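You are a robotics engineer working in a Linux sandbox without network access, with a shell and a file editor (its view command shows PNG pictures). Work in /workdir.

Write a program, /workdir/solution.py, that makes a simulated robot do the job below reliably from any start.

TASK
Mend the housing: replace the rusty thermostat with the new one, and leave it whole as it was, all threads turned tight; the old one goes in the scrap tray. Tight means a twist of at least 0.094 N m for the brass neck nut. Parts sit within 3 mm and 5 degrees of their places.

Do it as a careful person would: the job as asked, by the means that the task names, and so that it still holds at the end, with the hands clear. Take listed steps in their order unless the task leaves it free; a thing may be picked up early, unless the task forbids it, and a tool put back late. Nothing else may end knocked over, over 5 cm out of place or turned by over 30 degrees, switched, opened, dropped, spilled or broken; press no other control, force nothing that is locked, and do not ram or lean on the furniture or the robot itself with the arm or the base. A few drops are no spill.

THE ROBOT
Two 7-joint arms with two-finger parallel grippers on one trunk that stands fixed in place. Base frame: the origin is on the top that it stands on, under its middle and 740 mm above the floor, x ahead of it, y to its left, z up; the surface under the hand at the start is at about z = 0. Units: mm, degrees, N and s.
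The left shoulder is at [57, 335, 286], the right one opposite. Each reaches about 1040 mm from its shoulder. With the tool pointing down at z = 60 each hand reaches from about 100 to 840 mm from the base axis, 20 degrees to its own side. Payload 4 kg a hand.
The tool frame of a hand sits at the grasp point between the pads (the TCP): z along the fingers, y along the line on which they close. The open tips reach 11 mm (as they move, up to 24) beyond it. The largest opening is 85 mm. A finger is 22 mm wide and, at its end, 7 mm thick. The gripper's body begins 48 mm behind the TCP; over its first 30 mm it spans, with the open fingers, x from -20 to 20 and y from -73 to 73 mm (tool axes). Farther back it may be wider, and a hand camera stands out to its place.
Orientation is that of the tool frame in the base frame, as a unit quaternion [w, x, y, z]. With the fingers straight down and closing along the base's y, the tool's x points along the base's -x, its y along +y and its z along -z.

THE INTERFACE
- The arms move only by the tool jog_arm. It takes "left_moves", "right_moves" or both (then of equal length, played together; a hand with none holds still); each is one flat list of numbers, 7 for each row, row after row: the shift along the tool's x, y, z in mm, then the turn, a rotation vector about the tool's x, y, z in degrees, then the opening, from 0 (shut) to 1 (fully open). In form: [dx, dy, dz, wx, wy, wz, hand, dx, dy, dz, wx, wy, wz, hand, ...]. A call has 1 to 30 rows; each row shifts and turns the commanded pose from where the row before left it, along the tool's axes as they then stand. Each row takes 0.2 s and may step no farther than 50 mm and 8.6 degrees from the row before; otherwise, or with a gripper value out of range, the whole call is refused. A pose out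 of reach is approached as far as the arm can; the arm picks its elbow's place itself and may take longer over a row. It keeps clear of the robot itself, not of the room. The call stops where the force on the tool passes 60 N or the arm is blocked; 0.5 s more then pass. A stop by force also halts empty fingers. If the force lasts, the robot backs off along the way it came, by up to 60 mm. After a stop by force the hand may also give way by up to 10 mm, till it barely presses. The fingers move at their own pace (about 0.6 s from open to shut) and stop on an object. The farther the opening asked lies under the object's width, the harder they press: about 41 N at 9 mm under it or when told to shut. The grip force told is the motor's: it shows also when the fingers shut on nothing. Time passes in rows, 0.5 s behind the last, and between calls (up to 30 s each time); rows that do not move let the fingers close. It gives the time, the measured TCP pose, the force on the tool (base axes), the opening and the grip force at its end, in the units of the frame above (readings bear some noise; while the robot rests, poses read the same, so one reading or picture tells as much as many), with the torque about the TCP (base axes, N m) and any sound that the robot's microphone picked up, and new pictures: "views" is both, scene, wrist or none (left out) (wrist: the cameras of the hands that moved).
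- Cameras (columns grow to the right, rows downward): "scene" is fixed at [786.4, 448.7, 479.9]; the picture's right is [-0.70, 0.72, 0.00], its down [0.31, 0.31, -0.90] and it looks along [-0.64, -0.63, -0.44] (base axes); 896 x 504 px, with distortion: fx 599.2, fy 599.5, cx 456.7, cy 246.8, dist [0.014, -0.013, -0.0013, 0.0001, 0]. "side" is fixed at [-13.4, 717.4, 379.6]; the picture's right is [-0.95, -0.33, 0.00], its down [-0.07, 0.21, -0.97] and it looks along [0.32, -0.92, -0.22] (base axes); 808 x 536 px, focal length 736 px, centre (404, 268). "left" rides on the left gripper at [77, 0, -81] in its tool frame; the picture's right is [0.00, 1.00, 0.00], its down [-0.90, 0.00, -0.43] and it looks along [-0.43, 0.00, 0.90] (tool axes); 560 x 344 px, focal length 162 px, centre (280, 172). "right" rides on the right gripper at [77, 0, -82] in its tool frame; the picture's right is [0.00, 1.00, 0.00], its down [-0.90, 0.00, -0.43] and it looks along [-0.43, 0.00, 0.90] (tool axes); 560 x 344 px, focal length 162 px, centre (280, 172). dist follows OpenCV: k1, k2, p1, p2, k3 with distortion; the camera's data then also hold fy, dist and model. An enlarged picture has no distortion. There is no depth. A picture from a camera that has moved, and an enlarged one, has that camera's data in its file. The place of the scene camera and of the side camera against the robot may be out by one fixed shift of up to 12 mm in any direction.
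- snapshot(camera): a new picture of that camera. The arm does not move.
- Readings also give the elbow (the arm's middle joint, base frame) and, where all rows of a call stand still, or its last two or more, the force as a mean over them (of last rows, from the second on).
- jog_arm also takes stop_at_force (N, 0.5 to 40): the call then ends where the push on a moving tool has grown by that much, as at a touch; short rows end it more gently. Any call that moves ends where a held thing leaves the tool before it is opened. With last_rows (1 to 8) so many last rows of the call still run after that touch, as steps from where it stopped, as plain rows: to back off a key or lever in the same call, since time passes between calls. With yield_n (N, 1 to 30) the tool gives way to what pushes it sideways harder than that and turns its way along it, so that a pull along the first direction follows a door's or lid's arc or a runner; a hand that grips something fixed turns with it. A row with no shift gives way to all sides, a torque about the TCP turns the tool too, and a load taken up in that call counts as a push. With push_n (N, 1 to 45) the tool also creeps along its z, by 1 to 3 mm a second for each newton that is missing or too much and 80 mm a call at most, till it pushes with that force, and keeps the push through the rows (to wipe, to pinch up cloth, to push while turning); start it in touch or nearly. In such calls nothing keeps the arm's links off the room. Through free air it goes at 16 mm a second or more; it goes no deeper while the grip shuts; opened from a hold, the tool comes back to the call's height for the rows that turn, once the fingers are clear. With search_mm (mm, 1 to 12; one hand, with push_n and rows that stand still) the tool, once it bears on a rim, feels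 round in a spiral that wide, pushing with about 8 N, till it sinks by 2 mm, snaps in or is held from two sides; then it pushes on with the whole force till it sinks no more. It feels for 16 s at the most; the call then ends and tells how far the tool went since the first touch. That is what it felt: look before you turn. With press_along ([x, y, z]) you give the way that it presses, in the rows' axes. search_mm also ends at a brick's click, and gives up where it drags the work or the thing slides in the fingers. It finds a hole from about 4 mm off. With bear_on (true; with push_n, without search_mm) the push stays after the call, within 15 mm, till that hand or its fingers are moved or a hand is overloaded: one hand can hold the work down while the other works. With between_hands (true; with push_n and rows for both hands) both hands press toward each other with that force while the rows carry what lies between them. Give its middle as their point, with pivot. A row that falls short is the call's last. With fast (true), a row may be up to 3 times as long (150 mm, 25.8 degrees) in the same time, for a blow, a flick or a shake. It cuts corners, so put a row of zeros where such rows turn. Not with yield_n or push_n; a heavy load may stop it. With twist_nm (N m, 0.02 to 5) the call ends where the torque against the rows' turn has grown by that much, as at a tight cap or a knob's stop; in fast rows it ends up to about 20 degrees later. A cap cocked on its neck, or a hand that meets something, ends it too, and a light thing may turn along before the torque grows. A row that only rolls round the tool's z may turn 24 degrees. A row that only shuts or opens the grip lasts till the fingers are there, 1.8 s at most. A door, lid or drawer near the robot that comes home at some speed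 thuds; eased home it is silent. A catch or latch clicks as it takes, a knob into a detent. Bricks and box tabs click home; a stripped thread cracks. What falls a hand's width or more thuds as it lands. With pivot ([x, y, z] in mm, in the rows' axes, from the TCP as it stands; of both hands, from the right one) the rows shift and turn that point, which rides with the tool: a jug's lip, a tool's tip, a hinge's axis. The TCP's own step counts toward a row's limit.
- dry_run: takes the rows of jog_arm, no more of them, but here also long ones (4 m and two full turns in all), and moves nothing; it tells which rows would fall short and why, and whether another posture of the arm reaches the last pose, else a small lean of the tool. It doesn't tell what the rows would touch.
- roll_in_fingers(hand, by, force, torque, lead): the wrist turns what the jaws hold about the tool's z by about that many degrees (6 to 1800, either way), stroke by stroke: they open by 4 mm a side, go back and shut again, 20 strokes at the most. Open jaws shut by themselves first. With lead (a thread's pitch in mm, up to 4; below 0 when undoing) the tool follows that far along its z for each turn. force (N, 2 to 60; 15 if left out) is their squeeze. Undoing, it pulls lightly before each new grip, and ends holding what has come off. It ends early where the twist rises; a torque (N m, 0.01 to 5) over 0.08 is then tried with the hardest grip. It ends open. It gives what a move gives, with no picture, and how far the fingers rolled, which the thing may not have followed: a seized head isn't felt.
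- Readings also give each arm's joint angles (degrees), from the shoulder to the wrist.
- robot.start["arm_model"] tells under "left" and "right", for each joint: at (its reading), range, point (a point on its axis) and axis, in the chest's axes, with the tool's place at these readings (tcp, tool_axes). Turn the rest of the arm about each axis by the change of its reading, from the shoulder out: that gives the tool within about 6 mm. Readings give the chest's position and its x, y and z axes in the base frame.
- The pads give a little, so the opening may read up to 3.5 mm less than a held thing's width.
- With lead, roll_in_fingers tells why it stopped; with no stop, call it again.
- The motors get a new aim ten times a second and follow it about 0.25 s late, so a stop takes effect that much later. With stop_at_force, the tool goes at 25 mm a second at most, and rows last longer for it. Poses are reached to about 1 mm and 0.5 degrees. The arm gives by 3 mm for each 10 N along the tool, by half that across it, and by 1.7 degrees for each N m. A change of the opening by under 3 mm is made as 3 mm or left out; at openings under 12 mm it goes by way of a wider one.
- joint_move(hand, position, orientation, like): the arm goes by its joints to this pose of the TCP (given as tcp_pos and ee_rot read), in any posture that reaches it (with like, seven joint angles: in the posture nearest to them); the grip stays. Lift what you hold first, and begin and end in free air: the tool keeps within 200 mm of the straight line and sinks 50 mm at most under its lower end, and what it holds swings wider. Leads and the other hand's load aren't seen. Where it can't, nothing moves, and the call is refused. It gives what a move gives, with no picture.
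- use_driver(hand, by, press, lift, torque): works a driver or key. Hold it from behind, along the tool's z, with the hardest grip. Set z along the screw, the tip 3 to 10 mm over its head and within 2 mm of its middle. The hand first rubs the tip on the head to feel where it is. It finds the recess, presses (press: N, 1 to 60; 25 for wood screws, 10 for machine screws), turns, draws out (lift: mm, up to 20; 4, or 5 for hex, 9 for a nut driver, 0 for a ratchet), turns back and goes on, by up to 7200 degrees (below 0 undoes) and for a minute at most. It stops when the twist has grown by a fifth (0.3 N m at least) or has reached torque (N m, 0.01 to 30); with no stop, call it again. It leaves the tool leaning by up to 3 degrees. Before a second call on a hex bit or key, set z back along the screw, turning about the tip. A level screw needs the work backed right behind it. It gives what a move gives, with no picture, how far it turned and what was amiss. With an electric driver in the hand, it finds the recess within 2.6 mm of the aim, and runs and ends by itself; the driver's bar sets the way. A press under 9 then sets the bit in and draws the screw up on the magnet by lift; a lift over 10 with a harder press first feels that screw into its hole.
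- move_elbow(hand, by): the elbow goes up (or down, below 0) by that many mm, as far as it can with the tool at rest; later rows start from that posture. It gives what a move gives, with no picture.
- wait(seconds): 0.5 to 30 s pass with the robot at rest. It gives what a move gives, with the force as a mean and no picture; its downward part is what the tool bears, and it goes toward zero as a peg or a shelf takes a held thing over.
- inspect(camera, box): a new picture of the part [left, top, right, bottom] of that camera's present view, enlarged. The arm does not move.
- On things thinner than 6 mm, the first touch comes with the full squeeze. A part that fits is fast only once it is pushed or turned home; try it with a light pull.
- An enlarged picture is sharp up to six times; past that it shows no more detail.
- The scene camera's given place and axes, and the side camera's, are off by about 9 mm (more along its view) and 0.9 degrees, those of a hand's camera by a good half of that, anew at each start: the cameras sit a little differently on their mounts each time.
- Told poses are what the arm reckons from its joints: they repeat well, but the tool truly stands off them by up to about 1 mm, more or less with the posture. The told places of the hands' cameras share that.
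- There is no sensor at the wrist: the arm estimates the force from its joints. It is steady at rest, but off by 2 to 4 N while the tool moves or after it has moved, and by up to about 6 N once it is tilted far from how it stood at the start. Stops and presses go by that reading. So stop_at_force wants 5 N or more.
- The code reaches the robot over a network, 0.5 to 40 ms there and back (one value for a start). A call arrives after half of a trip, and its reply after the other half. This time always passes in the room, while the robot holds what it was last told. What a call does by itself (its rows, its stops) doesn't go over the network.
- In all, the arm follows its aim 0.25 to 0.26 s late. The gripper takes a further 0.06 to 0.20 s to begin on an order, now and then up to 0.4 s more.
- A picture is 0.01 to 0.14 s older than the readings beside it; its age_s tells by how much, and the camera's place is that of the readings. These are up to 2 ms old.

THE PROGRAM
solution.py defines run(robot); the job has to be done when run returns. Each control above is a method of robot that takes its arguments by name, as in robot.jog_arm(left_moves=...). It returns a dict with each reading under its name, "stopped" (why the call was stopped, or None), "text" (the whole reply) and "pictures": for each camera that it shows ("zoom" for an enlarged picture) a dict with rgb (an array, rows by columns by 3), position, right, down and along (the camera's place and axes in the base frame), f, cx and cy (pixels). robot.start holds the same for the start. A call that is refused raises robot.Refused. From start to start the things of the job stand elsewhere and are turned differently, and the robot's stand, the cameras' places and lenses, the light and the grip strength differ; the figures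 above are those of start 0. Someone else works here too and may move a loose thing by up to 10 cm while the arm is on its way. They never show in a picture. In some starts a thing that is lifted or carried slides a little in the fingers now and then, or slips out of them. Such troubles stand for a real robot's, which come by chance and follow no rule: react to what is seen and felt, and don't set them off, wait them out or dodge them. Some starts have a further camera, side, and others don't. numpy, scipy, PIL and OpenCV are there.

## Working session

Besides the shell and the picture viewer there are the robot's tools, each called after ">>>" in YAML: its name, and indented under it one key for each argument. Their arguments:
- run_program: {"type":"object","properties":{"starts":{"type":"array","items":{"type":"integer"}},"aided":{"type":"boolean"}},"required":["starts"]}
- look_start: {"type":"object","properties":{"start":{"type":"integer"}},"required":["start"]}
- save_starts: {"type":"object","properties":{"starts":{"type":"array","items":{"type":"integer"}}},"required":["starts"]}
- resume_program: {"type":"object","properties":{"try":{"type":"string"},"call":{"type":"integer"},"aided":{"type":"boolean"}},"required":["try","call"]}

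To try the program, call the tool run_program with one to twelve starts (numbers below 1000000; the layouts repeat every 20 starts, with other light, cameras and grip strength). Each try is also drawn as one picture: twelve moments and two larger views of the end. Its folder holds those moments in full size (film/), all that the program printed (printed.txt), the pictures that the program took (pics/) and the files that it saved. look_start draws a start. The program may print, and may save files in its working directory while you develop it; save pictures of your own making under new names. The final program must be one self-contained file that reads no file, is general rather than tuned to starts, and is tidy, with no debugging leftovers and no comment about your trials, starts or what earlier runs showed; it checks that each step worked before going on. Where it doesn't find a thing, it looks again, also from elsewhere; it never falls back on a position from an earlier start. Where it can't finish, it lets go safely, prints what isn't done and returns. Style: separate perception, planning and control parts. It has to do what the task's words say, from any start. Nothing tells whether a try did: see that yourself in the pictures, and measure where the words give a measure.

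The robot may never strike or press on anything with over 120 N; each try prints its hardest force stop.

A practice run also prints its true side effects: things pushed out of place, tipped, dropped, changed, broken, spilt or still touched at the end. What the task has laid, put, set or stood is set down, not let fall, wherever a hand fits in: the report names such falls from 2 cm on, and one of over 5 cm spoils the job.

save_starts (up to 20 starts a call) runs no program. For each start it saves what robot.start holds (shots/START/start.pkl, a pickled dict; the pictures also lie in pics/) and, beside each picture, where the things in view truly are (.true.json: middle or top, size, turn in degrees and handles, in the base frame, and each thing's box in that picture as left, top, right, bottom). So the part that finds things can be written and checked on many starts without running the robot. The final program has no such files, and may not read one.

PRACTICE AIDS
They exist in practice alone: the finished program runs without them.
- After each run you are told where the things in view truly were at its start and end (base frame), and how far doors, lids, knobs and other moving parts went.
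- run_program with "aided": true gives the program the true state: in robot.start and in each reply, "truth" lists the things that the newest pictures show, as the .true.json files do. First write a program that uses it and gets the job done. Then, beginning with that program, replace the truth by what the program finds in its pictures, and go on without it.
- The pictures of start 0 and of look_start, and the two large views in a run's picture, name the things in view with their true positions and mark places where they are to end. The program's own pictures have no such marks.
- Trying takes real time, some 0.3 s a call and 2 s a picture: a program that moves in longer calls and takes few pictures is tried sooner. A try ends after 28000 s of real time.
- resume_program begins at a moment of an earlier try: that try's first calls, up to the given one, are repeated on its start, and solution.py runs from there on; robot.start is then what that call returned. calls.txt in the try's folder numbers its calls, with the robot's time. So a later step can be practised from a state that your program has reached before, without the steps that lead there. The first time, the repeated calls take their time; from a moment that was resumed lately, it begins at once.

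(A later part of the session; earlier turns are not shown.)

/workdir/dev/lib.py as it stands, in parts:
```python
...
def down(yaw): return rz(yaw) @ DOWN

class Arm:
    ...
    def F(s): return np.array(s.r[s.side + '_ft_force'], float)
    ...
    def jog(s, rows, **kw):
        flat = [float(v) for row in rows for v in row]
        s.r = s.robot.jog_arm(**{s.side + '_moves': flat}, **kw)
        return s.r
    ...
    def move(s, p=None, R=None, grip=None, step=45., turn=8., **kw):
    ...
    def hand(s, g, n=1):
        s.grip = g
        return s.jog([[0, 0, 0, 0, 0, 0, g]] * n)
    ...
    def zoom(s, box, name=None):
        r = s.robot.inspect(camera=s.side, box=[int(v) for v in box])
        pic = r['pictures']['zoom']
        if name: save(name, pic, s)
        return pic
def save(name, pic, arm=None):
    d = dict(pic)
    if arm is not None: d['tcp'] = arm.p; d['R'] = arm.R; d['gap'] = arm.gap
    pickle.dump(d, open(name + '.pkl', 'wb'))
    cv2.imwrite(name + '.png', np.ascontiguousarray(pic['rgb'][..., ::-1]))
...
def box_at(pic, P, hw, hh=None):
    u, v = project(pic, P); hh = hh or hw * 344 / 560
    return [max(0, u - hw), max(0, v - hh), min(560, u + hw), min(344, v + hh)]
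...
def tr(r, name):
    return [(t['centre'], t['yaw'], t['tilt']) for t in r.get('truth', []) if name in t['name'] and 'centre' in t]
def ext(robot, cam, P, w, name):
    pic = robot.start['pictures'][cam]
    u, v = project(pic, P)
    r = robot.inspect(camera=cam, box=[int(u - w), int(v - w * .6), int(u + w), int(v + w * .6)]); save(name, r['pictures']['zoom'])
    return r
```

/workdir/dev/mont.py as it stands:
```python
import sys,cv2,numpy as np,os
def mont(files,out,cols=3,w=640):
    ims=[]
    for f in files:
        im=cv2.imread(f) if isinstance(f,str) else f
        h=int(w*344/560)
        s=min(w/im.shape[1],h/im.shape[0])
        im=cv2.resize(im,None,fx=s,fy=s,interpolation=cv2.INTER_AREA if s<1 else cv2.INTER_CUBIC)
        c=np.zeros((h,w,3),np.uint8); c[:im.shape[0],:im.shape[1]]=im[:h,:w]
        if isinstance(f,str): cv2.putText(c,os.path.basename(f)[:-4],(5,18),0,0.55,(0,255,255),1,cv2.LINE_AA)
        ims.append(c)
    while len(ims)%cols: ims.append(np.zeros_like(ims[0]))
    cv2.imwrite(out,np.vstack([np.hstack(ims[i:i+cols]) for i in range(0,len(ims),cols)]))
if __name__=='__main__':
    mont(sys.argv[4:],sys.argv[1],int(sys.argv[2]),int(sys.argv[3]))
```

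```bash
cd /workdir/runs/003_start0; grep -v "^left_\|^chest" printed.txt | head -24 | cut -c1-300; python3 ../../dev/mont.py /workdir/dev/m.png 3 640 a.png az.png s0.png b.png bz.png s2.png s3_0.png s3_1.png s3_2.png
```

```text
R t 3.3 p [216.5, -34.5, 219.3] q [-0.001, 0.5, 0.866, -0.002] F [0.4, -1.5, 0.5] T [0.1, -0.04, -0.03] gap 30.1 gf 0.1 j [58.5, 10.0, -3.8, 113.1, 0.7, 57.2, 57.4] stop None snd None
above t 6.5 p [217.2, -35.0, 129.7] q [-0.001, 0.499, 0.866, 0.001] F [-0.8, -1.0, -0.4] T [-0.21, -0.12, 0.12] gap 30.1 gf 0.1 j [58.2, 19.1, -4.4, 122.1, 2.2, 38.9, 56.1] stop None snd None
down t 10.6 p [216.5, -35.6, 100.5] q [-0.002, 0.503, 0.864, -0.004] F [0.4, -0.8, 0.0] T [0.05, 0.08, -0.16] gap 30.1 gf 0.1 j [58.2, 23.1, -4.3, 123.8, 2.6, 33.5, 55.2] stop None snd None
shut t 11.8 p [217.2, -35.4, 101.4] q [-0.002, 0.502, 0.865, -0.003] F [1.4, -0.3, -0.5] T [0.14, -0.05, 0.07] gap 12.8 gf 40.3 j [58.2, 22.9, -4.3, 123.8, 2.7, 33.7, 55.3] stop None snd None
t: 24.3
right_tcp_pos: [219.0, -39.3, 101.4]
right_ee_rot: [-0.022, 0.352, 0.936, 0.012]
right_ft_force: [-0.6, -3.1, 1.8]
right_mean force: [-0.22, -2.94, 1.89]
right_torque: [-0.3, -0.15, -0.21]
right_finger_gap: 19.5
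right_finger_force: 0.0
right_joint angles: [48.3, 22.8, -13.1, 125.2, 4.4, 31.5, 74.7]
right_elbow: [172.1, -213.0, 674.1]
fingers rolled: -19.0
strokes: 2
stopped: it turns too hard, or the strokes slip, at about 1.55 N m
{'stopped': 'it turns too hard, or the strokes slip, at about 1.55 N m', 't': 24.3, 'chest position': [-0.2, 0.1, 285.7], 'chest axes': [[1.0, 0.0, 0.0], [0.0, 1.0, 0.0], [0.0, 0.0, 1.0]], 'fingers rolled': -19.0, 'strokes': 2, 'pictures': {}}
[([217.0, 75.0, 81.0], -90.0, 0), ([217.0, -35.0, 82.0], -71.0, 0)]
t: 36.6
right_tcp_pos: [221.5, -41.3, 101.4]
right_ee_rot: [-0.052, 0.258, 0.964, 0.031]
right_ft_force: [0.3, -5.7, 0.2]
right_mean force: [0.85, -4.49, 0.27]
```

View /workdir/dev/m.png

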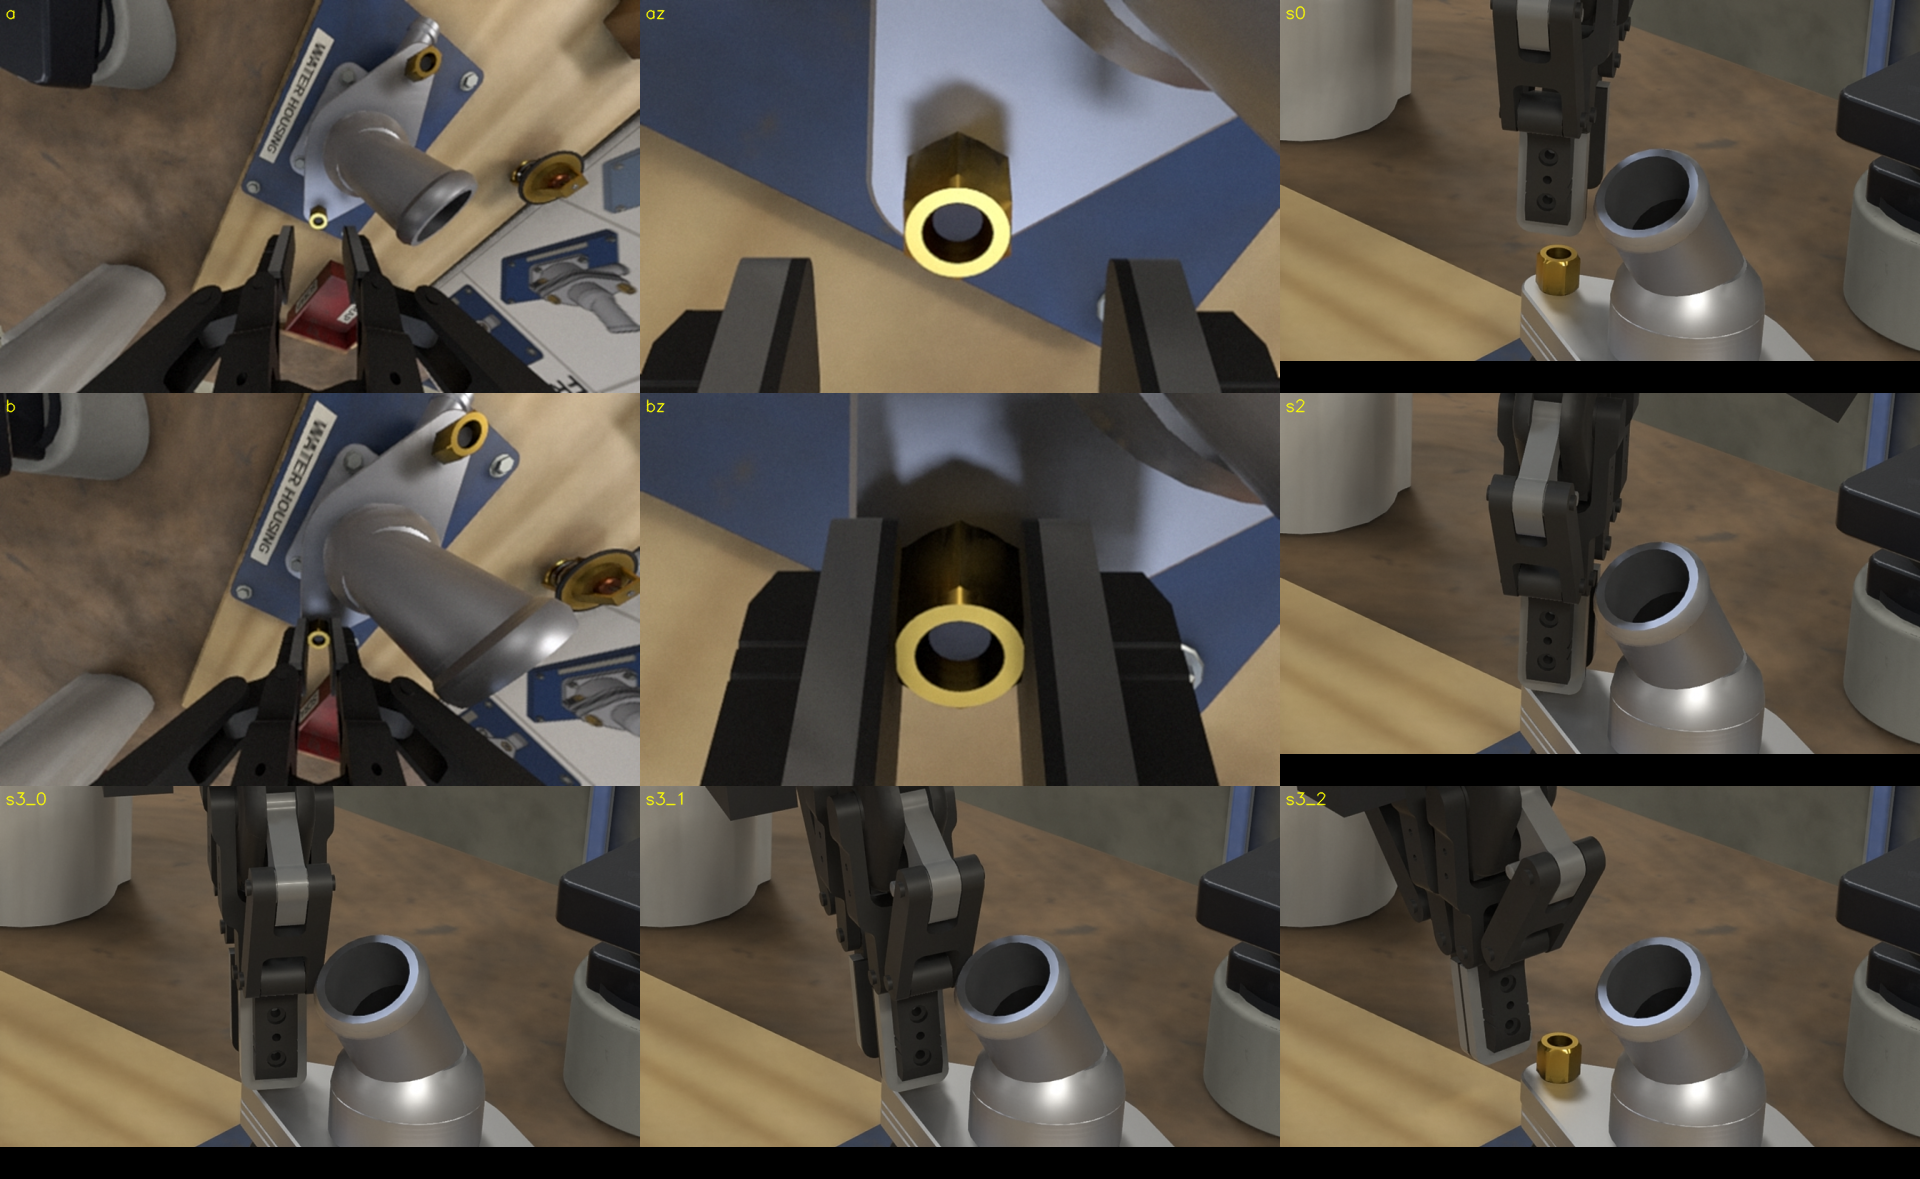

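```bash
cd /workdir; cat >> dev/lib.py <<'EOF'
def yaw_of(R): return float(np.degrees(np.arctan2(-R[0, 1], R[1, 1])))
def brief(A, tag=''):
    r = A.r; k = A.side; R = A.R
    print(tag, 't', r['t'], 'p', r[k + '_tcp_pos'], 'yaw %.1f lean %.2f %.2f' % (yaw_of(R), np.degrees(R[0, 2]), np.degrees(R[1, 2])), 'F', r[k + '_ft_force'], 'Tz', r[k + '_torque'][2], 'gap', r[k + '_finger_gap'], 'gf', r[k + '_finger_force'], 'j1', r[k + '_joint angles'][0], 'j7', r[k + '_joint angles'][6], r['stopped'] or '', [(a, b) for a, b in r.items() if 'sound' in a or 'heard' in a] or '')
EOF
cat > dev/e3.py <<'EOF'
def run(robot):
    R = Arm(robot, 'right'); L = Arm(robot, 'left')
    L.move([400, 330, 380])
    R.move([217, 75, 220], down(-60), grip=0.3); brief(R)
    for i in range(3): R.hand(0.3); brief(R, 'zero')
    for i in range(4): R.move([217, 75, 130], down(-60)); brief(R, 'settle')
    for i in range(3): R.jog([[0.3,0,0,0,0,0,0.3]]); brief(R, 'step.3')
    for i in range(3): R.jog([[-0.3,0,0,0,0,0,0.3]]); brief(R, 'step-.3')
    for i in range(2):
        R.jog([[0,0,0,0,0,20,0.3]]*3); brief(R, 'roll+')
        R.jog([[0,0,0,0,0,-20,0.3]]*3); brief(R, 'roll-')
    R.move([217, 75, 101.5], down(-60), step=10); brief(R, 'down')
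    ext(robot, 'scene', [217, 75, 150], 150, 's0'); ext(robot, 'side', [217, 75, 150], 150, 'd0')
    R.hand(0.0); brief(R, 'shut')
    for i in range(7):
        R.jog([[0,0,0,0,0,-22/7,0]]); brief(R, 'undo')
    r = ext(robot, 'scene', [217, 75, 150], 150, 's1'); print(tr(r, 'nut'))
    o = 0.26
    for i in range(8):
        for j in range(2):
            rows = [[0,0,0,0,0,0,o]] + [[0,0,0,0,0,20,o]]*3 + [[0,0,0,0,0,0,o]]*1 + [[0,0,0,0,0,0,0]] + [[0,0,-1.25/18,0,0,-20,0]]*3 + [[0,0,0,0,0,0,0]]
            R.jog(rows*3); brief(R, 'strokes')
            if R.r['stopped']: return
        r = ext(robot, 'scene', [217, 75, 90], 50, f't{i}'); print(tr(r, 'nut'))
        if tr(r,'nut')[0][0][2] > 88 or tr(r,'nut')[1][0][2] > 88: break
EOF
cat dev/lib.py dev/e3.py > solution.py
```

```text
(no output)
```

>>> run_program:
  starts: [0]
  aided: true

```text
start 0: the program ran to its end; ended at 144 s after 49 calls; force stops 0; side effects: wt nut1 is still touched; picture: runs/004_start0/film.png
truly, at the start (base frame, mm): new thermostat middle [397.0, 87.0, 35.0], turned -8.0 degrees; outlet neck middle [218.0, 20.0, 107.0], turned -90.0 degrees; brass neck nut middle [217.0, 75.0, 81.0], turned -90.0 degrees; brass neck nut middle [217.0, -35.0, 81.0], turned -90.0 degrees; scrap tray top [340.0, -185.0, 16.0], turned -90.0 degrees; thermostat leaflet middle [550.0, 20.0, 133.0], turned -90.0 degrees; scrap tray middle [340.0, -185.0, 26.0], turned -90.0 degrees; water housing middle [217.0, 20.0, 49.0], turned -90.0 degrees; thermostat job board middle [290.0, 20.0, 20.0], turned -90.0 degrees
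truly, at the end (base frame, mm): new thermostat middle [397.0, 87.0, 35.0], turned -8.0 degrees; outlet neck middle [218.0, 20.0, 107.0], turned -90.0 degrees; brass neck nut middle [217.0, 75.0, 90.0], turned -68.0 degrees; brass neck nut middle [217.0, -35.0, 81.0], turned -90.0 degrees; scrap tray top [340.0, -185.0, 16.0], turned -90.0 degrees; water housing middle [217.0, 20.0, 49.0], turned -90.0 degrees; thermostat job board middle [290.0, 20.0, 20.0], turned -90.0 degrees; scrap tray middle [340.0, -185.0, 26.0], turned -90.0 degrees; thermostat leaflet middle [550.0, 20.0, 133.0], turned -90.0 degrees
 
undo t 24.8 p [217.1, 74.7, 101.7] yaw -47.8 lean -0.10 0.05 F [-1.5, -0.5, 1.0] Tz 0.0 gap 12.8 gf 40.7 j1 71.1 j7 66.5  
undo t 25.6 p [217.1, 74.7, 101.8] yaw -44.7 lean -0.11 0.04 F [-0.8, 0.6, 1.0] Tz 0.08 gap 12.8 gf 41.0 j1 70.5 j7 68.9  
undo t 26.3 p [217.1, 74.7, 101.8] yaw -41.6 lean -0.11 0.04 F [-0.5, 0.1, 1.5] Tz 0.02 gap 12.8 gf 41.4 j1 69.8 j7 71.3  
undo t 27.1 p [217.1, 74.7, 101.8] yaw -38.3 lean -0.11 0.04 F [-0.5, -0.4, 0.9] Tz 0.23 gap 12.8 gf 40.7 j1 69.1 j7 73.9  
[([217.0, 75.0, 82.0], -69.0, 0), ([217.0, -35.0, 81.0], -90.0, 0)]
strokes t 36.8 p [216.8, 74.9, 102.1] yaw -38.2 lean 0.18 0.18 F [-2.8, 0.9, -0.2] Tz -0.14 gap 12.8 gf 40.9 j1 69.8 j7 74.1  
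strokes t 46.7 p [217.2, 74.6, 102.8] yaw -38.3 lean -0.07 0.15 F [-0.1, 1.1, -0.2] Tz 0.02 gap 12.8 gf 40.5 j1 70.0 j7 74.8  
[([217.0, 75.0, 83.0], -68.0, 0), ([217.0, -35.0, 81.0], -90.0, 0)]
strokes t 56.7 p [217.0, 74.8, 104.2] yaw -38.0 lean -0.22 0.07 F [-1.2, -0.3, 1.2] Tz -0.02 gap 12.8 gf 40.8 j1 69.9 j7 75.3  
strokes t 66.5 p [217.0, 74.7, 104.7] yaw -38.3 lean 0.08 0.22 F [-1.6, -0.4, -0.3] Tz 0.02 gap 12.8 gf 40.8 j1 69.6 j7 73.9  
[([217.0, 75.0, 84.0], -68.0, 0), ([217.0, -35.0, 81.0], -90.0, 0)]
strokes t 76.5 p [216.8, 74.7, 106.3] yaw -38.2 lean -0.07 0.15 F [-0.3, -0.5, 0.2] Tz 0.18 gap 12.8 gf 40.5 j1 69.9 j7 74.9  
strokes t 85.7 p [217.1, 74.3, 106.8] yaw -38.3 lean 0.15 0.07 F [-0.5, 0.1, 1.2] Tz 0.11 gap 12.8 gf 40.6 j1 69.7 j7 73.8  
[([217.0, 75.0, 85.0], -68.0, 0), ([217.0, -35.0, 81.0], -90.0, 0)]
strokes t 95.1 p [217.3, 74.4, 107.8] yaw -38.2 lean -0.07 0.15 F [-1.6, -0.4, -0.4] Tz -0.06 gap 12.8 gf 41.0 j1 70.1 j7 75.0  
strokes t 104.9 p [217.2, 74.5, 108.1] yaw -38.2 lean 0.04 0.11 F [0.5, -1.2, 0.5] Tz 0.05 gap 12.8 gf 41.0 j1 70.1 j7 74.6  
[([217.0, 75.0, 87.0], -68.0, 0), ([217.0, -35.0, 81.0], -90.0, 0)]
strokes t 114.7 p [216.7, 74.7, 109.6] yaw -38.2 lean -0.04 -0.11 F [-0.3, 1.2, 0.4] Tz -0.07 gap 12.8 gf 40.9 j1 70.0 j7 74.7  
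strokes t 124.2 p [216.8, 74.6, 110.1] yaw -38.2 lean 0.15 0.07 F [1.2, -0.8, -0.1] Tz 0.04 gap 12.8 gf 40.4 j1 70.2 j7 74.5  
[([217.0, 75.0, 88.0], -68.0, 0), ([217.0, -35.0, 81.0], -90.0, 0)]
strokes t 133.9 p [216.9, 74.7, 111.3] yaw -38.0 lean -0.11 0.04 F [-1.2, 1.3, -0.9] Tz -0.16 gap 12.8 gf 40.5 j1 69.9 j7 75.0  
strokes t 143.8 p [217.2, 74.1, 112.6] yaw -38.2 lean -0.29 0.22 F [0.9, 1.5, -0.7] Tz -0.01 gap 12.8 gf 40.2 j1 69.7 j7 75.1  
[([217.0, 75.0, 90.0], -68.0, 1), ([217.0, -35.0, 81.0], -90.0, 0)]
```

```bash
cd /workdir; cat $(ls -d runs/* | tail -1)/printed.txt
```

```text
 t 4.3 p [216.3, 74.8, 219.6] yaw -60.3 lean -0.27 -0.24 F [0.6, -1.5, -0.4] Tz 0.06 gap 25.9 gf 0.0 j1 74.7 j7 54.6  
zero t 5.0 p [216.2, 75.0, 219.5] yaw -60.3 lean -0.21 -0.14 F [1.0, -1.5, 0.0] Tz 0.01 gap 25.9 gf 0.1 j1 74.6 j7 54.7  
zero t 5.8 p [216.3, 75.0, 219.6] yaw -60.1 lean -0.16 -0.04 F [1.1, -1.3, -0.3] Tz 0.01 gap 25.9 gf 0.0 j1 74.6 j7 54.7  
zero t 6.5 p [216.3, 75.0, 219.6] yaw -60.1 lean -0.16 -0.04 F [0.9, -1.3, -0.2] Tz 0.01 gap 25.9 gf 0.0 j1 74.6 j7 54.7  
settle t 7.5 p [218.3, 75.2, 130.4] yaw -60.1 lean 0.04 -0.16 F [1.5, 0.4, 1.3] Tz 0.1 gap 25.9 gf 0.2 j1 74.6 j7 56.6  
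settle t 8.2 p [216.2, 75.0, 130.0] yaw -60.1 lean 0.04 -0.16 F [2.1, 0.4, 1.1] Tz 0.16 gap 25.9 gf 0.1 j1 74.9 j7 56.4  
settle t 9.0 p [217.6, 74.6, 129.8] yaw -59.7 lean 0.03 0.51 F [0.3, 0.4, 1.4] Tz -0.12 gap 25.9 gf 0.1 j1 74.4 j7 57.1  
settle t 9.7 p [216.8, 75.1, 129.6] yaw -59.7 lean 0.08 -0.31 F [0.8, 0.5, 1.4] Tz 0.06 gap 25.9 gf 0.1 j1 74.8 j7 56.5  
step.3 t 10.5 p [216.8, 75.4, 129.5] yaw -59.7 lean 0.08 -0.31 F [0.8, 0.8, 1.5] Tz 0.05 gap 25.9 gf 0.0 j1 74.8 j7 56.5  
step.3 t 11.2 p [216.8, 75.5, 129.6] yaw -59.7 lean 0.08 -0.31 F [0.7, 0.6, 1.4] Tz 0.05 gap 25.9 gf 0.0 j1 74.8 j7 56.5  
step.3 t 12.0 p [216.1, 76.2, 129.8] yaw -59.7 lean 0.08 -0.31 F [1.0, 0.6, 1.3] Tz -0.02 gap 25.9 gf 0.0 j1 74.9 j7 56.4  
step-.3 t 12.7 p [216.2, 76.1, 129.7] yaw -59.7 lean 0.08 -0.31 F [1.0, 1.0, 1.4] Tz -0.02 gap 25.9 gf 0.2 j1 74.9 j7 56.4  
step-.3 t 13.5 p [216.7, 75.3, 129.5] yaw -59.7 lean 0.08 -0.31 F [0.3, 1.4, 1.0] Tz -0.05 gap 25.9 gf 0.1 j1 74.8 j7 56.5  
step-.3 t 14.2 p [216.7, 75.4, 129.7] yaw -59.7 lean 0.08 -0.31 F [0.5, 1.2, 1.1] Tz -0.05 gap 25.9 gf 0.1 j1 74.8 j7 56.5  
roll+ t 15.6 p [216.5, 75.3, 129.4] yaw -120.0 lean -0.10 -0.06 F [-1.7, -1.2, 0.3] Tz -0.19 gap 25.9 gf 0.1 j1 103.1 j7 25.1  
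roll- t 16.8 p [217.1, 75.4, 130.4] yaw -59.6 lean 0.14 -0.21 F [-0.1, 0.4, 1.0] Tz -0.07 gap 25.9 gf 0.0 j1 74.6 j7 56.7  
roll+ t 18.2 p [216.2, 75.1, 129.8] yaw -119.9 lean -0.14 -0.21 F [-0.2, 0.8, -0.2] Tz -0.09 gap 25.9 gf 0.0 j1 103.2 j7 25.0  
roll- t 19.4 p [217.0, 75.7, 130.1] yaw -59.7 lean 0.14 -0.21 F [-0.1, -0.1, 0.2] Tz 0.06 gap 25.9 gf 0.0 j1 74.8 j7 56.3  
down t 20.6 p [216.6, 74.4, 101.5] yaw -60.1 lean -0.26 0.02 F [-1.2, -0.5, 1.3] Tz 0.01 gap 25.9 gf 0.0 j1 73.7 j7 57.1  
shut t 21.9 p [217.0, 74.7, 101.7] yaw -60.1 lean -0.20 0.11 F [0.2, 0.8, 1.1] Tz 0.0 gap 12.8 gf 41.0 j1 73.7 j7 57.1  
undo t 22.6 p [217.1, 74.7, 101.7] yaw -57.4 lean -0.20 0.11 F [-1.1, 0.3, 2.1] Tz -0.07 gap 12.8 gf 40.5 j1 73.1 j7 59.2  
undo t 23.3 p [217.0, 74.7, 101.7] yaw -54.0 lean -0.10 0.05 F [-1.8, -0.9, 2.4] Tz -0.06 gap 12.8 gf 40.8 j1 72.4 j7 61.8  
undo t 24.1 p [217.0, 74.7, 101.7] yaw -50.9 lean -0.10 0.05 F [-1.9, -0.9, 2.5] Tz -0.14 gap 12.8 gf 41.3 j1 71.8 j7 64.0  
undo t 24.8 p [217.1, 74.7, 101.7] yaw -47.8 lean -0.10 0.05 F [-1.5, -0.5, 1.0] Tz 0.0 gap 12.8 gf 40.7 j1 71.1 j7 66.5  
undo t 25.6 p [217.1, 74.7, 101.8] yaw -44.7 lean -0.11 0.04 F [-0.8, 0.6, 1.0] Tz 0.08 gap 12.8 gf 41.0 j1 70.5 j7 68.9  
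undo t 26.3 p [217.1, 74.7, 101.8] yaw -41.6 lean -0.11 0.04 F [-0.5, 0.1, 1.5] Tz 0.02 gap 12.8 gf 41.4 j1 69.8 j7 71.3  
undo t 27.1 p [217.1, 74.7, 101.8] yaw -38.3 lean -0.11 0.04 F [-0.5, -0.4, 0.9] Tz 0.23 gap 12.8 gf 40.7 j1 69.1 j7 73.9  
[([217.0, 75.0, 82.0], -69.0, 0), ([217.0, -35.0, 81.0], -90.0, 0)]
strokes t 36.8 p [216.8, 74.9, 102.1] yaw -38.2 lean 0.18 0.18 F [-2.8, 0.9, -0.2] Tz -0.14 gap 12.8 gf 40.9 j1 69.8 j7 74.1  
strokes t 46.7 p [217.2, 74.6, 102.8] yaw -38.3 lean -0.07 0.15 F [-0.1, 1.1, -0.2] Tz 0.02 gap 12.8 gf 40.5 j1 70.0 j7 74.8  
[([217.0, 75.0, 83.0], -68.0, 0), ([217.0, -35.0, 81.0], -90.0, 0)]
strokes t 56.7 p [217.0, 74.8, 104.2] yaw -38.0 lean -0.22 0.07 F [-1.2, -0.3, 1.2] Tz -0.02 gap 12.8 gf 40.8 j1 69.9 j7 75.3  
strokes t 66.5 p [217.0, 74.7, 104.7] yaw -38.3 lean 0.08 0.22 F [-1.6, -0.4, -0.3] Tz 0.02 gap 12.8 gf 40.8 j1 69.6 j7 73.9  
[([217.0, 75.0, 84.0], -68.0, 0), ([217.0, -35.0, 81.0], -90.0, 0)]
strokes t 76.5 p [216.8, 74.7, 106.3] yaw -38.2 lean -0.07 0.15 F [-0.3, -0.5, 0.2] Tz 0.18 gap 12.8 gf 40.5 j1 69.9 j7 74.9  
strokes t 85.7 p [217.1, 74.3, 106.8] yaw -38.3 lean 0.15 0.07 F [-0.5, 0.1, 1.2] Tz 0.11 gap 12.8 gf 40.6 j1 69.7 j7 73.8  
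[([217.0, 75.0, 85.0], -68.0, 0), ([217.0, -35.0, 81.0], -90.0, 0)]
strokes t 95.1 p [217.3, 74.4, 107.8] yaw -38.2 lean -0.07 0.15 F [-1.6, -0.4, -0.4] Tz -0.06 gap 12.8 gf 41.0 j1 70.1 j7 75.0  
strokes t 104.9 p [217.2, 74.5, 108.1] yaw -38.2 lean 0.04 0.11 F [0.5, -1.2, 0.5] Tz 0.05 gap 12.8 gf 41.0 j1 70.1 j7 74.6  
[([217.0, 75.0, 87.0], -68.0, 0), ([217.0, -35.0, 81.0], -90.0, 0)]
strokes t 114.7 p [216.7, 74.7, 109.6] yaw -38.2 lean -0.04 -0.11 F [-0.3, 1.2, 0.4] Tz -0.07 gap 12.8 gf 40.9 j1 70.0 j7 74.7  
strokes t 124.2 p [216.8, 74.6, 110.1] yaw -38.2 lean 0.15 0.07 F [1.2, -0.8, -0.1] Tz 0.04 gap 12.8 gf 40.4 j1 70.2 j7 74.5  
[([217.0, 75.0, 88.0], -68.0, 0), ([217.0, -35.0, 81.0], -90.0, 0)]
strokes t 133.9 p [216.9, 74.7, 111.3] yaw -38.0 lean -0.11 0.04 F [-1.2, 1.3, -0.9] Tz -0.16 gap 12.8 gf 40.5 j1 69.9 j7 75.0  
strokes t 143.8 p [217.2, 74.1, 112.6] yaw -38.2 lean -0.29 0.22 F [0.9, 1.5, -0.7] Tz -0.01 gap 12.8 gf 40.2 j1 69.7 j7 75.1  
[([217.0, 75.0, 90.0], -68.0, 1), ([217.0, -35.0, 81.0], -90.0, 0)]
```

```bash
cd /workdir/runs/004_start0; python3 ../../dev/mont.py /workdir/dev/m.png 3 640 s0.png d0.png s1.png t0.png t4.png t5.png; tail -3 calls.txt
```

```text
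47 133.9 s jog_arm
48 143.8 s jog_arm
49 143.8 s inspect
```

View /workdir/dev/m.png

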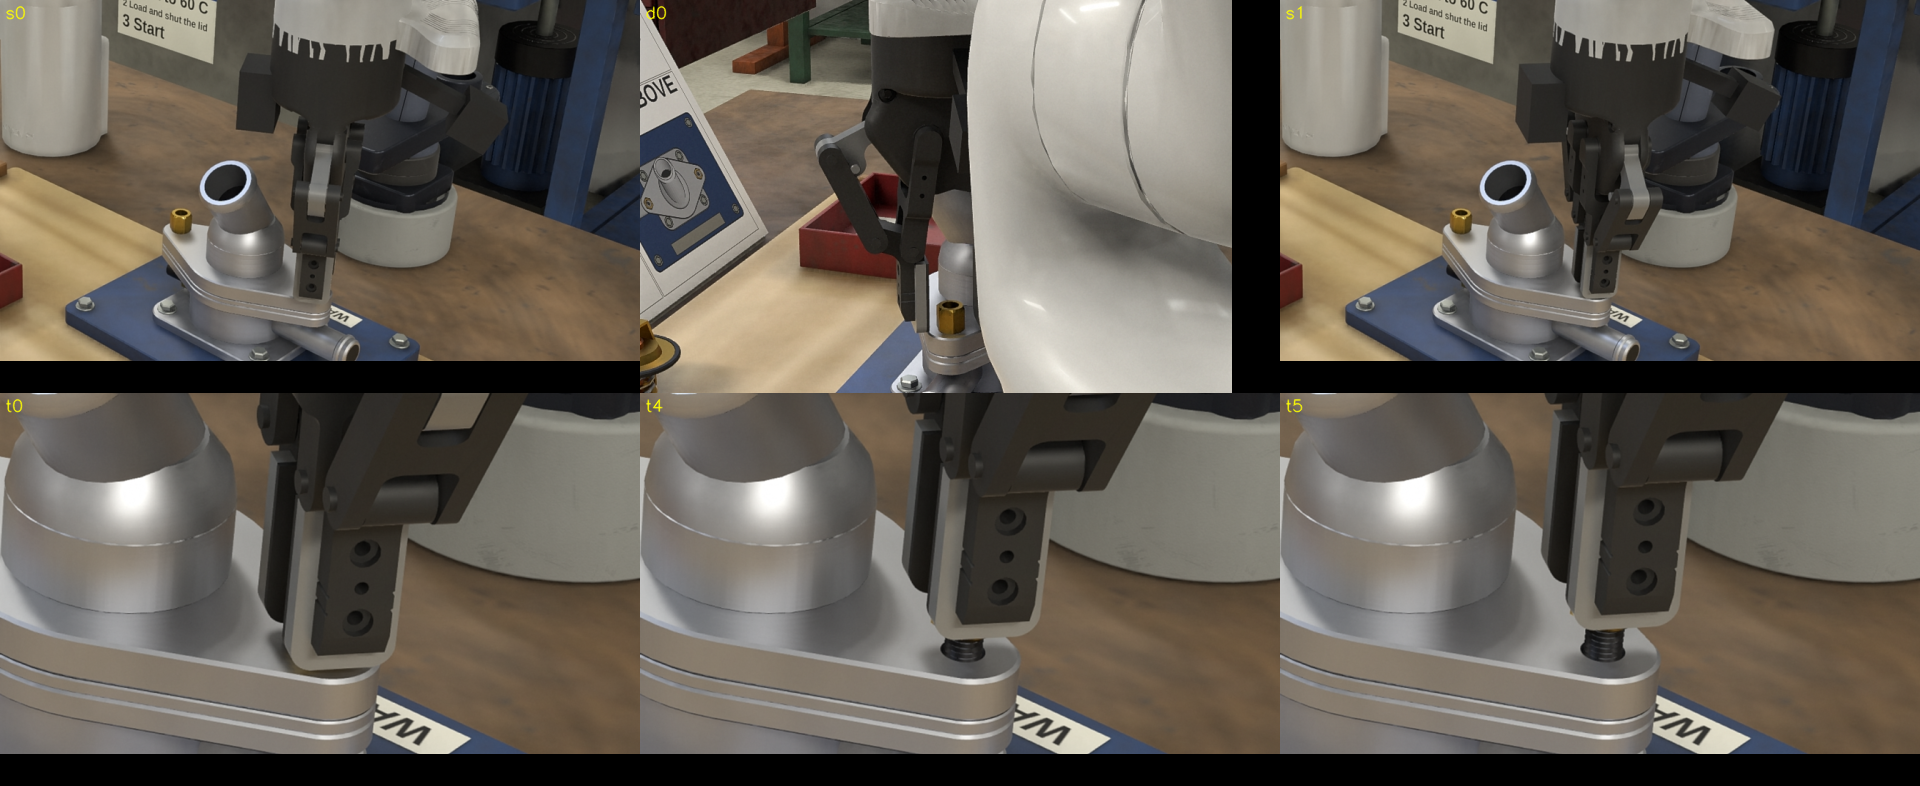

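```bash
cd /workdir; cat > dev/e4.py <<'EOF'
def run(robot):
    R = Arm(robot, 'right'); R.r = robot.wait(seconds=0.5); R.grip = 0; brief(R, 'start')
    def look(name):
        r = robot.snapshot(camera='right'); pic = r['pictures']['right']
        R.zoom(box_at(pic, R.p + R.R @ [0, 0, 18], 46), name); print('   ', tr(r, 'nut'))
    look('a0')
    for i in range(4):
        R.jog([[0,0,-1,0,0,0,0]]); brief(R, 'pull')
    look('a1')
    R.jog([[0,0,-10,0,0,0,0]]); brief(R, 'pull'); look('a2')
    R.jog([[0,0,0,0,0,20,0]]*3); brief(R, 'back')
    R.move([217, 75, 116]); brief(R, 'over')
    for i in range(10):
        R.jog([[0,0,1,0,0,0,0]]); brief(R, 'press')
        if R.F[2] > 9: break
    look('a3')
EOF
cat dev/lib.py dev/e4.py > solution.py
```

```text
(no output)
```

>>> resume_program:
  try: "004_start0"
  call: 49
  aided: true

```text
start 0: the program ran to its end; ended at 157 s after 24 calls; force stops 0; side effects: wt nut1 is still touched; picture: runs/005_start0/film.png
truly, at the start (base frame, mm): new thermostat middle [397.0, 87.0, 35.0], turned -8.0 degrees; outlet neck middle [218.0, 20.0, 107.0], turned -90.0 degrees; brass neck nut middle [217.0, 75.0, 81.0], turned -90.0 degrees; brass neck nut middle [217.0, -35.0, 81.0], turned -90.0 degrees; scrap tray top [340.0, -185.0, 16.0], turned -90.0 degrees; thermostat leaflet middle [550.0, 20.0, 133.0], turned -90.0 degrees; scrap tray middle [340.0, -185.0, 26.0], turned -90.0 degrees; water housing middle [217.0, 20.0, 49.0], turned -90.0 degrees; thermostat job board middle [290.0, 20.0, 20.0], turned -90.0 degrees
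truly, at the end (base frame, mm): new thermostat middle [397.0, 87.0, 35.0], turned -8.0 degrees; outlet neck middle [218.0, 20.0, 107.0], turned -90.0 degrees; brass neck nut middle [217.0, 75.0, 89.0], turned -128.0 degrees; brass neck nut middle [217.0, -35.0, 81.0], turned -90.0 degrees; scrap tray top [340.0, -185.0, 16.0], turned -90.0 degrees; water housing middle [217.0, 20.0, 49.0], turned -90.0 degrees; thermostat job board middle [290.0, 20.0, 20.0], turned -90.0 degrees; scrap tray middle [340.0, -185.0, 26.0], turned -90.0 degrees; thermostat leaflet middle [550.0, 20.0, 133.0], turned -90.0 degrees
start t 144.8 p [216.8, 74.4, 112.5] yaw -38.3 lean -0.18 0.18 F [1.4, 1.1, -0.7] Tz 0.0 gap 12.8 gf 40.5 j1 69.8 j7 75.0  
    [([217.0, 75.0, 90.0], -68.0, 1), ([217.0, -35.0, 81.0], -90.0, 0)]
pull t 145.7 p [217.2, 74.4, 113.3] yaw -38.3 lean -0.18 0.18 F [1.3, 0.8, -0.8] Tz -0.1 gap 12.8 gf 41.0 j1 69.8 j7 75.0  
pull t 146.4 p [217.0, 74.5, 114.4] yaw -38.3 lean -0.18 0.18 F [0.8, 0.3, -0.7] Tz -0.14 gap 12.8 gf 40.4 j1 69.8 j7 75.0  
pull t 147.2 p [217.2, 74.7, 115.4] yaw -38.3 lean -0.18 0.18 F [0.3, 0.2, -0.9] Tz 0.03 gap 12.8 gf 40.7 j1 69.8 j7 75.0  
pull t 147.9 p [217.4, 74.9, 116.6] yaw -38.3 lean -0.18 0.18 F [0.3, 0.8, -1.0] Tz -0.12 gap 12.8 gf 41.1 j1 69.8 j7 75.0  
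    [([217.0, 75.0, 94.0], -68.0, 1), ([217.0, -35.0, 81.0], -90.0, 0)]
pull t 148.8 p [217.0, 74.3, 126.7] yaw -38.3 lean -0.18 0.18 F [0.2, 0.9, -0.8] Tz 0.09 gap 12.8 gf 41.0 j1 69.7 j7 74.9  
    [([217.0, 74.0, 104.0], -68.0, 1), ([217.0, -35.0, 81.0], -90.0, 0)]
back t 150.1 p [216.8, 74.9, 126.8] yaw -98.5 lean -0.25 -0.06 F [-1.0, -0.1, -0.5] Tz 0.23 gap 12.8 gf 40.9 j1 99.4 j7 42.8  
over t 150.8 p [217.6, 74.4, 115.2] yaw -98.3 lean -0.25 -0.06 F [-1.6, -1.2, 0.2] Tz -0.05 gap 12.8 gf 40.9 j1 98.4 j7 43.8  
press t 151.6 p [217.3, 74.4, 114.6] yaw -98.3 lean -0.25 -0.06 F [-1.3, -0.8, 0.3] Tz -0.07 gap 12.8 gf 40.6 j1 98.3 j7 43.8  
press t 152.3 p [217.3, 74.4, 113.3] yaw -98.3 lean -0.25 -0.06 F [-1.1, -0.9, 0.8] Tz 0.11 gap 12.8 gf 40.3 j1 98.2 j7 43.9  
press t 153.1 p [216.9, 74.6, 111.6] yaw -98.2 lean -0.25 -0.06 F [-0.6, 0.1, -0.4] Tz 0.01 gap 12.8 gf 40.9 j1 98.2 j7 44.0  
press t 153.8 p [216.9, 74.6, 111.6] yaw -98.2 lean -0.25 -0.06 F [-0.9, -1.1, 1.2] Tz 0.01 gap 12.8 gf 40.7 j1 98.2 j7 44.0  
press t 154.6 p [216.9, 74.6, 111.6] yaw -98.2 lean -0.25 -0.06 F [-1.0, -1.8, 4.0] Tz 0.01 gap 12.8 gf 40.7 j1 98.2 j7 44.0  
press t 155.3 p [216.9, 74.6, 111.6] yaw -98.2 lean -0.25 -0.06 F [-1.2, -2.6, 6.1] Tz 0.0 gap 12.8 gf 40.6 j1 98.2 j7 44.0  
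press t 156.1 p [216.9, 74.6, 111.6] yaw -98.2 lean -0.25 -0.06 F [-1.6, -3.0, 8.6] Tz 0.01 gap 12.8 gf 40.6 j1 98.1 j7 44.0  
press t 156.8 p [216.9, 74.6, 111.6] yaw -98.2 lean -0.25 -0.06 F [-1.8, -3.6, 10.5] Tz 0.01 gap 12.8 gf 40.5 j1 98.1 j7 44.0  
    [([217.0, 75.0, 89.0], -128.0, 0), ([217.0, -35.0, 81.0], -90.0, 0)]
```

```bash
cd /workdir; cd $(ls -d runs/* | tail -1); pwd; python3 ../../dev/mont.py /workdir/dev/m.png 2 560 a0.png a1.png a2.png a3.png; tail -3 calls.txt
```

```text
/workdir/runs/005_start0
71 156.8 s jog_arm
72 156.8 s snapshot
73 156.9 s inspect
```

View /workdir/dev/m.png

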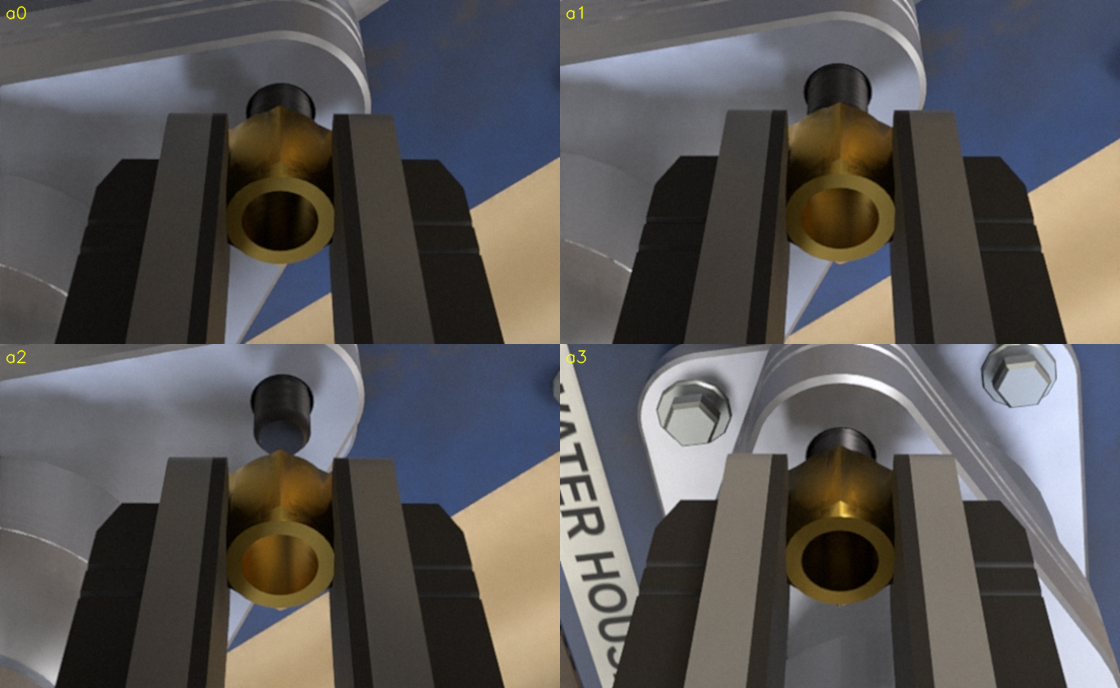

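```bash
cd /workdir; cat > dev/e5.py <<'EOF'
def run(robot):
    R = Arm(robot, 'right'); R.r = robot.wait(seconds=0.5); R.grip = 0; brief(R, 'start')
    def look(name):
        r = R.robot.inspect(camera='right', box=[234, 190, 326, 247]); save(name, r['pictures']['zoom']); print('   ', tr(r, 'nut'))
    R.jog([[0,0,-1.5,0,0,0,0]]); brief(R, 'ease')
    R.jog([[0,0,0,0,0,-20,0]]*3); brief(R, 'ccw')
    o = 0.26
    turn = [[0,0,1.25/18,0,0,20,0]]*3
    back = [[0,0,0,0,0,0,o]] + [[0,0,0,0,0,-20,o]]*3 + [[0,0,0,0,0,0,0]]
    R.jog(turn); brief(R, 'first'); look('b0')
    R.jog([[0,0,-3,0,0,0,0]]); brief(R, 'pull')
    R.jog([[0,0,3,0,0,0,0]]); brief(R, 'unpull')
    for i in range(11):
        R.jog((back + turn)*3, twist_nm=0.3); brief(R, 'strokes')
        if i % 3 == 0: look(f'b{i+1}')
        if R.r['stopped']: break
    look('c')
EOF
cat dev/lib.py dev/e5.py > solution.py
```

```text
(no output)
```

>>> resume_program:
  try: "005_start0"
  call: 73
  aided: true

```text
start 0: the program ran to its end; ended at 166 s after 10 calls; force stops 0; side effects: wt nut1 is still touched; picture: runs/006_start0/film.png
truly, at the start (base frame, mm): new thermostat middle [397.0, 87.0, 35.0], turned -8.0 degrees; outlet neck middle [218.0, 20.0, 107.0], turned -90.0 degrees; brass neck nut middle [217.0, 75.0, 81.0], turned -90.0 degrees; brass neck nut middle [217.0, -35.0, 81.0], turned -90.0 degrees; scrap tray top [340.0, -185.0, 16.0], turned -90.0 degrees; thermostat leaflet middle [550.0, 20.0, 133.0], turned -90.0 degrees; scrap tray middle [340.0, -185.0, 26.0], turned -90.0 degrees; water housing middle [217.0, 20.0, 49.0], turned -90.0 degrees; thermostat job board middle [290.0, 20.0, 20.0], turned -90.0 degrees
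truly, at the end (base frame, mm): new thermostat middle [397.0, 87.0, 35.0], turned -8.0 degrees; outlet neck middle [218.0, 20.0, 107.0], turned -90.0 degrees; brass neck nut middle [217.0, 75.0, 89.0], turned 171.0 degrees; brass neck nut middle [217.0, -35.0, 81.0], turned -90.0 degrees; scrap tray top [340.0, -185.0, 16.0], turned -90.0 degrees; water housing middle [217.0, 20.0, 49.0], turned -90.0 degrees; thermostat job board middle [290.0, 20.0, 20.0], turned -90.0 degrees; scrap tray middle [340.0, -185.0, 26.0], turned -90.0 degrees; thermostat leaflet middle [550.0, 20.0, 133.0], turned -90.0 degrees
start t 157.9 p [217.0, 74.7, 111.7] yaw -98.2 lean -0.25 -0.06 F [-1.7, -3.7, 10.4] Tz 0.0 gap 12.8 gf 41.0 j1 98.1 j7 44.0  
ease t 158.7 p [217.0, 74.8, 111.7] yaw -98.2 lean -0.25 -0.06 F [-1.5, -3.0, 8.6] Tz 0.0 gap 12.8 gf 41.3 j1 98.1 j7 43.9  
ccw t 159.9 p [216.9, 74.7, 110.0] yaw -38.2 lean 0.11 -0.04 F [0.6, 0.4, 2.6] Tz 0.19 gap 13.1 gf 40.4 j1 69.6 j7 74.0  
first t 161.2 p [216.9, 74.6, 109.8] yaw -98.2 lean -0.32 0.02 F [0.4, 0.2, 3.5] Tz -0.08 gap 13.1 gf 40.8 j1 98.0 j7 44.1  
    [([217.0, 75.0, 89.0], 171.0, 0), ([217.0, -35.0, 81.0], -90.0, 0)]
pull t 161.9 p [216.8, 74.6, 109.8] yaw -98.2 lean -0.09 -0.08 F [1.5, 1.9, -4.0] Tz -0.08 gap 13.1 gf 40.6 j1 98.2 j7 43.9  
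unpull t 162.7 p [216.8, 74.6, 109.8] yaw -98.2 lean -0.09 -0.08 F [0.8, -0.4, 2.9] Tz -0.09 gap 13.1 gf 40.5 j1 98.1 j7 43.9  
strokes t 166.0 p [216.9, 74.6, 108.8] yaw -38.4 lean -0.18 0.18 F [0.1, -0.1, -0.3] Tz -0.05 gap 12.8 gf 40.9 j1 69.6 j7 74.4 stopped in row 6 (right hand): the torque grew by the amount asked; the commanded pose is now the measured one 
    [([217.0, 75.0, 89.0], 171.0, 0), ([217.0, -35.0, 81.0], -90.0, 0)]
    [([217.0, 75.0, 89.0], 171.0, 0), ([217.0, -35.0, 81.0], -90.0, 0)]
```

```bash
cd /workdir; cd $(ls -d runs/* | tail -1); pwd; cat printed.txt | head -8; tail -3 calls.txt
```

```text
/workdir/runs/006_start0
start t 157.9 p [217.0, 74.7, 111.7] yaw -98.2 lean -0.25 -0.06 F [-1.7, -3.7, 10.4] Tz 0.0 gap 12.8 gf 41.0 j1 98.1 j7 44.0  
ease t 158.7 p [217.0, 74.8, 111.7] yaw -98.2 lean -0.25 -0.06 F [-1.5, -3.0, 8.6] Tz 0.0 gap 12.8 gf 41.3 j1 98.1 j7 43.9  
ccw t 159.9 p [216.9, 74.7, 110.0] yaw -38.2 lean 0.11 -0.04 F [0.6, 0.4, 2.6] Tz 0.19 gap 13.1 gf 40.4 j1 69.6 j7 74.0  
first t 161.2 p [216.9, 74.6, 109.8] yaw -98.2 lean -0.32 0.02 F [0.4, 0.2, 3.5] Tz -0.08 gap 13.1 gf 40.8 j1 98.0 j7 44.1  
    [([217.0, 75.0, 89.0], 171.0, 0), ([217.0, -35.0, 81.0], -90.0, 0)]
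pull t 161.9 p [216.8, 74.6, 109.8] yaw -98.2 lean -0.09 -0.08 F [1.5, 1.9, -4.0] Tz -0.08 gap 13.1 gf 40.6 j1 98.2 j7 43.9  
unpull t 162.7 p [216.8, 74.6, 109.8] yaw -98.2 lean -0.09 -0.08 F [0.8, -0.4, 2.9] Tz -0.09 gap 13.1 gf 40.5 j1 98.1 j7 43.9  
strokes t 166.0 p [216.9, 74.6, 108.8] yaw -38.4 lean -0.18 0.18 F [0.1, -0.1, -0.3] Tz -0.05 gap 12.8 gf 40.9 j1 69.6 j7 74.4 stopped in row 6 (right hand): the torque grew by the amount asked; the commanded pose is now the measured one 
81 166.0 s jog_arm
82 166.1 s inspect
83 166.1 s inspect
```

```bash
cd /workdir; cat > dev/e6.py <<'EOF'
def run(robot):
    R = Arm(robot, 'right'); R.r = robot.wait(seconds=0.5); R.grip = 0; brief(R, 'start')
    def look(name):
        r = R.robot.inspect(camera='right', box=[234, 190, 326, 247]); save(name, r['pictures']['zoom']); print('   ', tr(r, 'nut'))
    o = 0.26
    turn = [[0,0,1.25/18,0,0,20,0]]*3
    back = [[0,0,0,0,0,0,o]] + [[0,0,0,0,0,-20,o]]*3 + [[0,0,0,0,0,0,0]]
    R.jog(turn); brief(R, 'first')
    for i in range(9):
        R.jog((back + turn)*3); brief(R, 'strokes')
        if i % 4 == 0: look(f'b{i+1}')
        if R.r['stopped']: break
    for i in range(14):
        R.jog(back); 
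        R.jog([[0,0,1.25/36,0,0,10,0]]*6, twist_nm=0.15); brief(R, 'single')
        if R.r['stopped']: break
    look('c')
EOF
cat dev/lib.py dev/e6.py > solution.py
```

```text
(no output)
```

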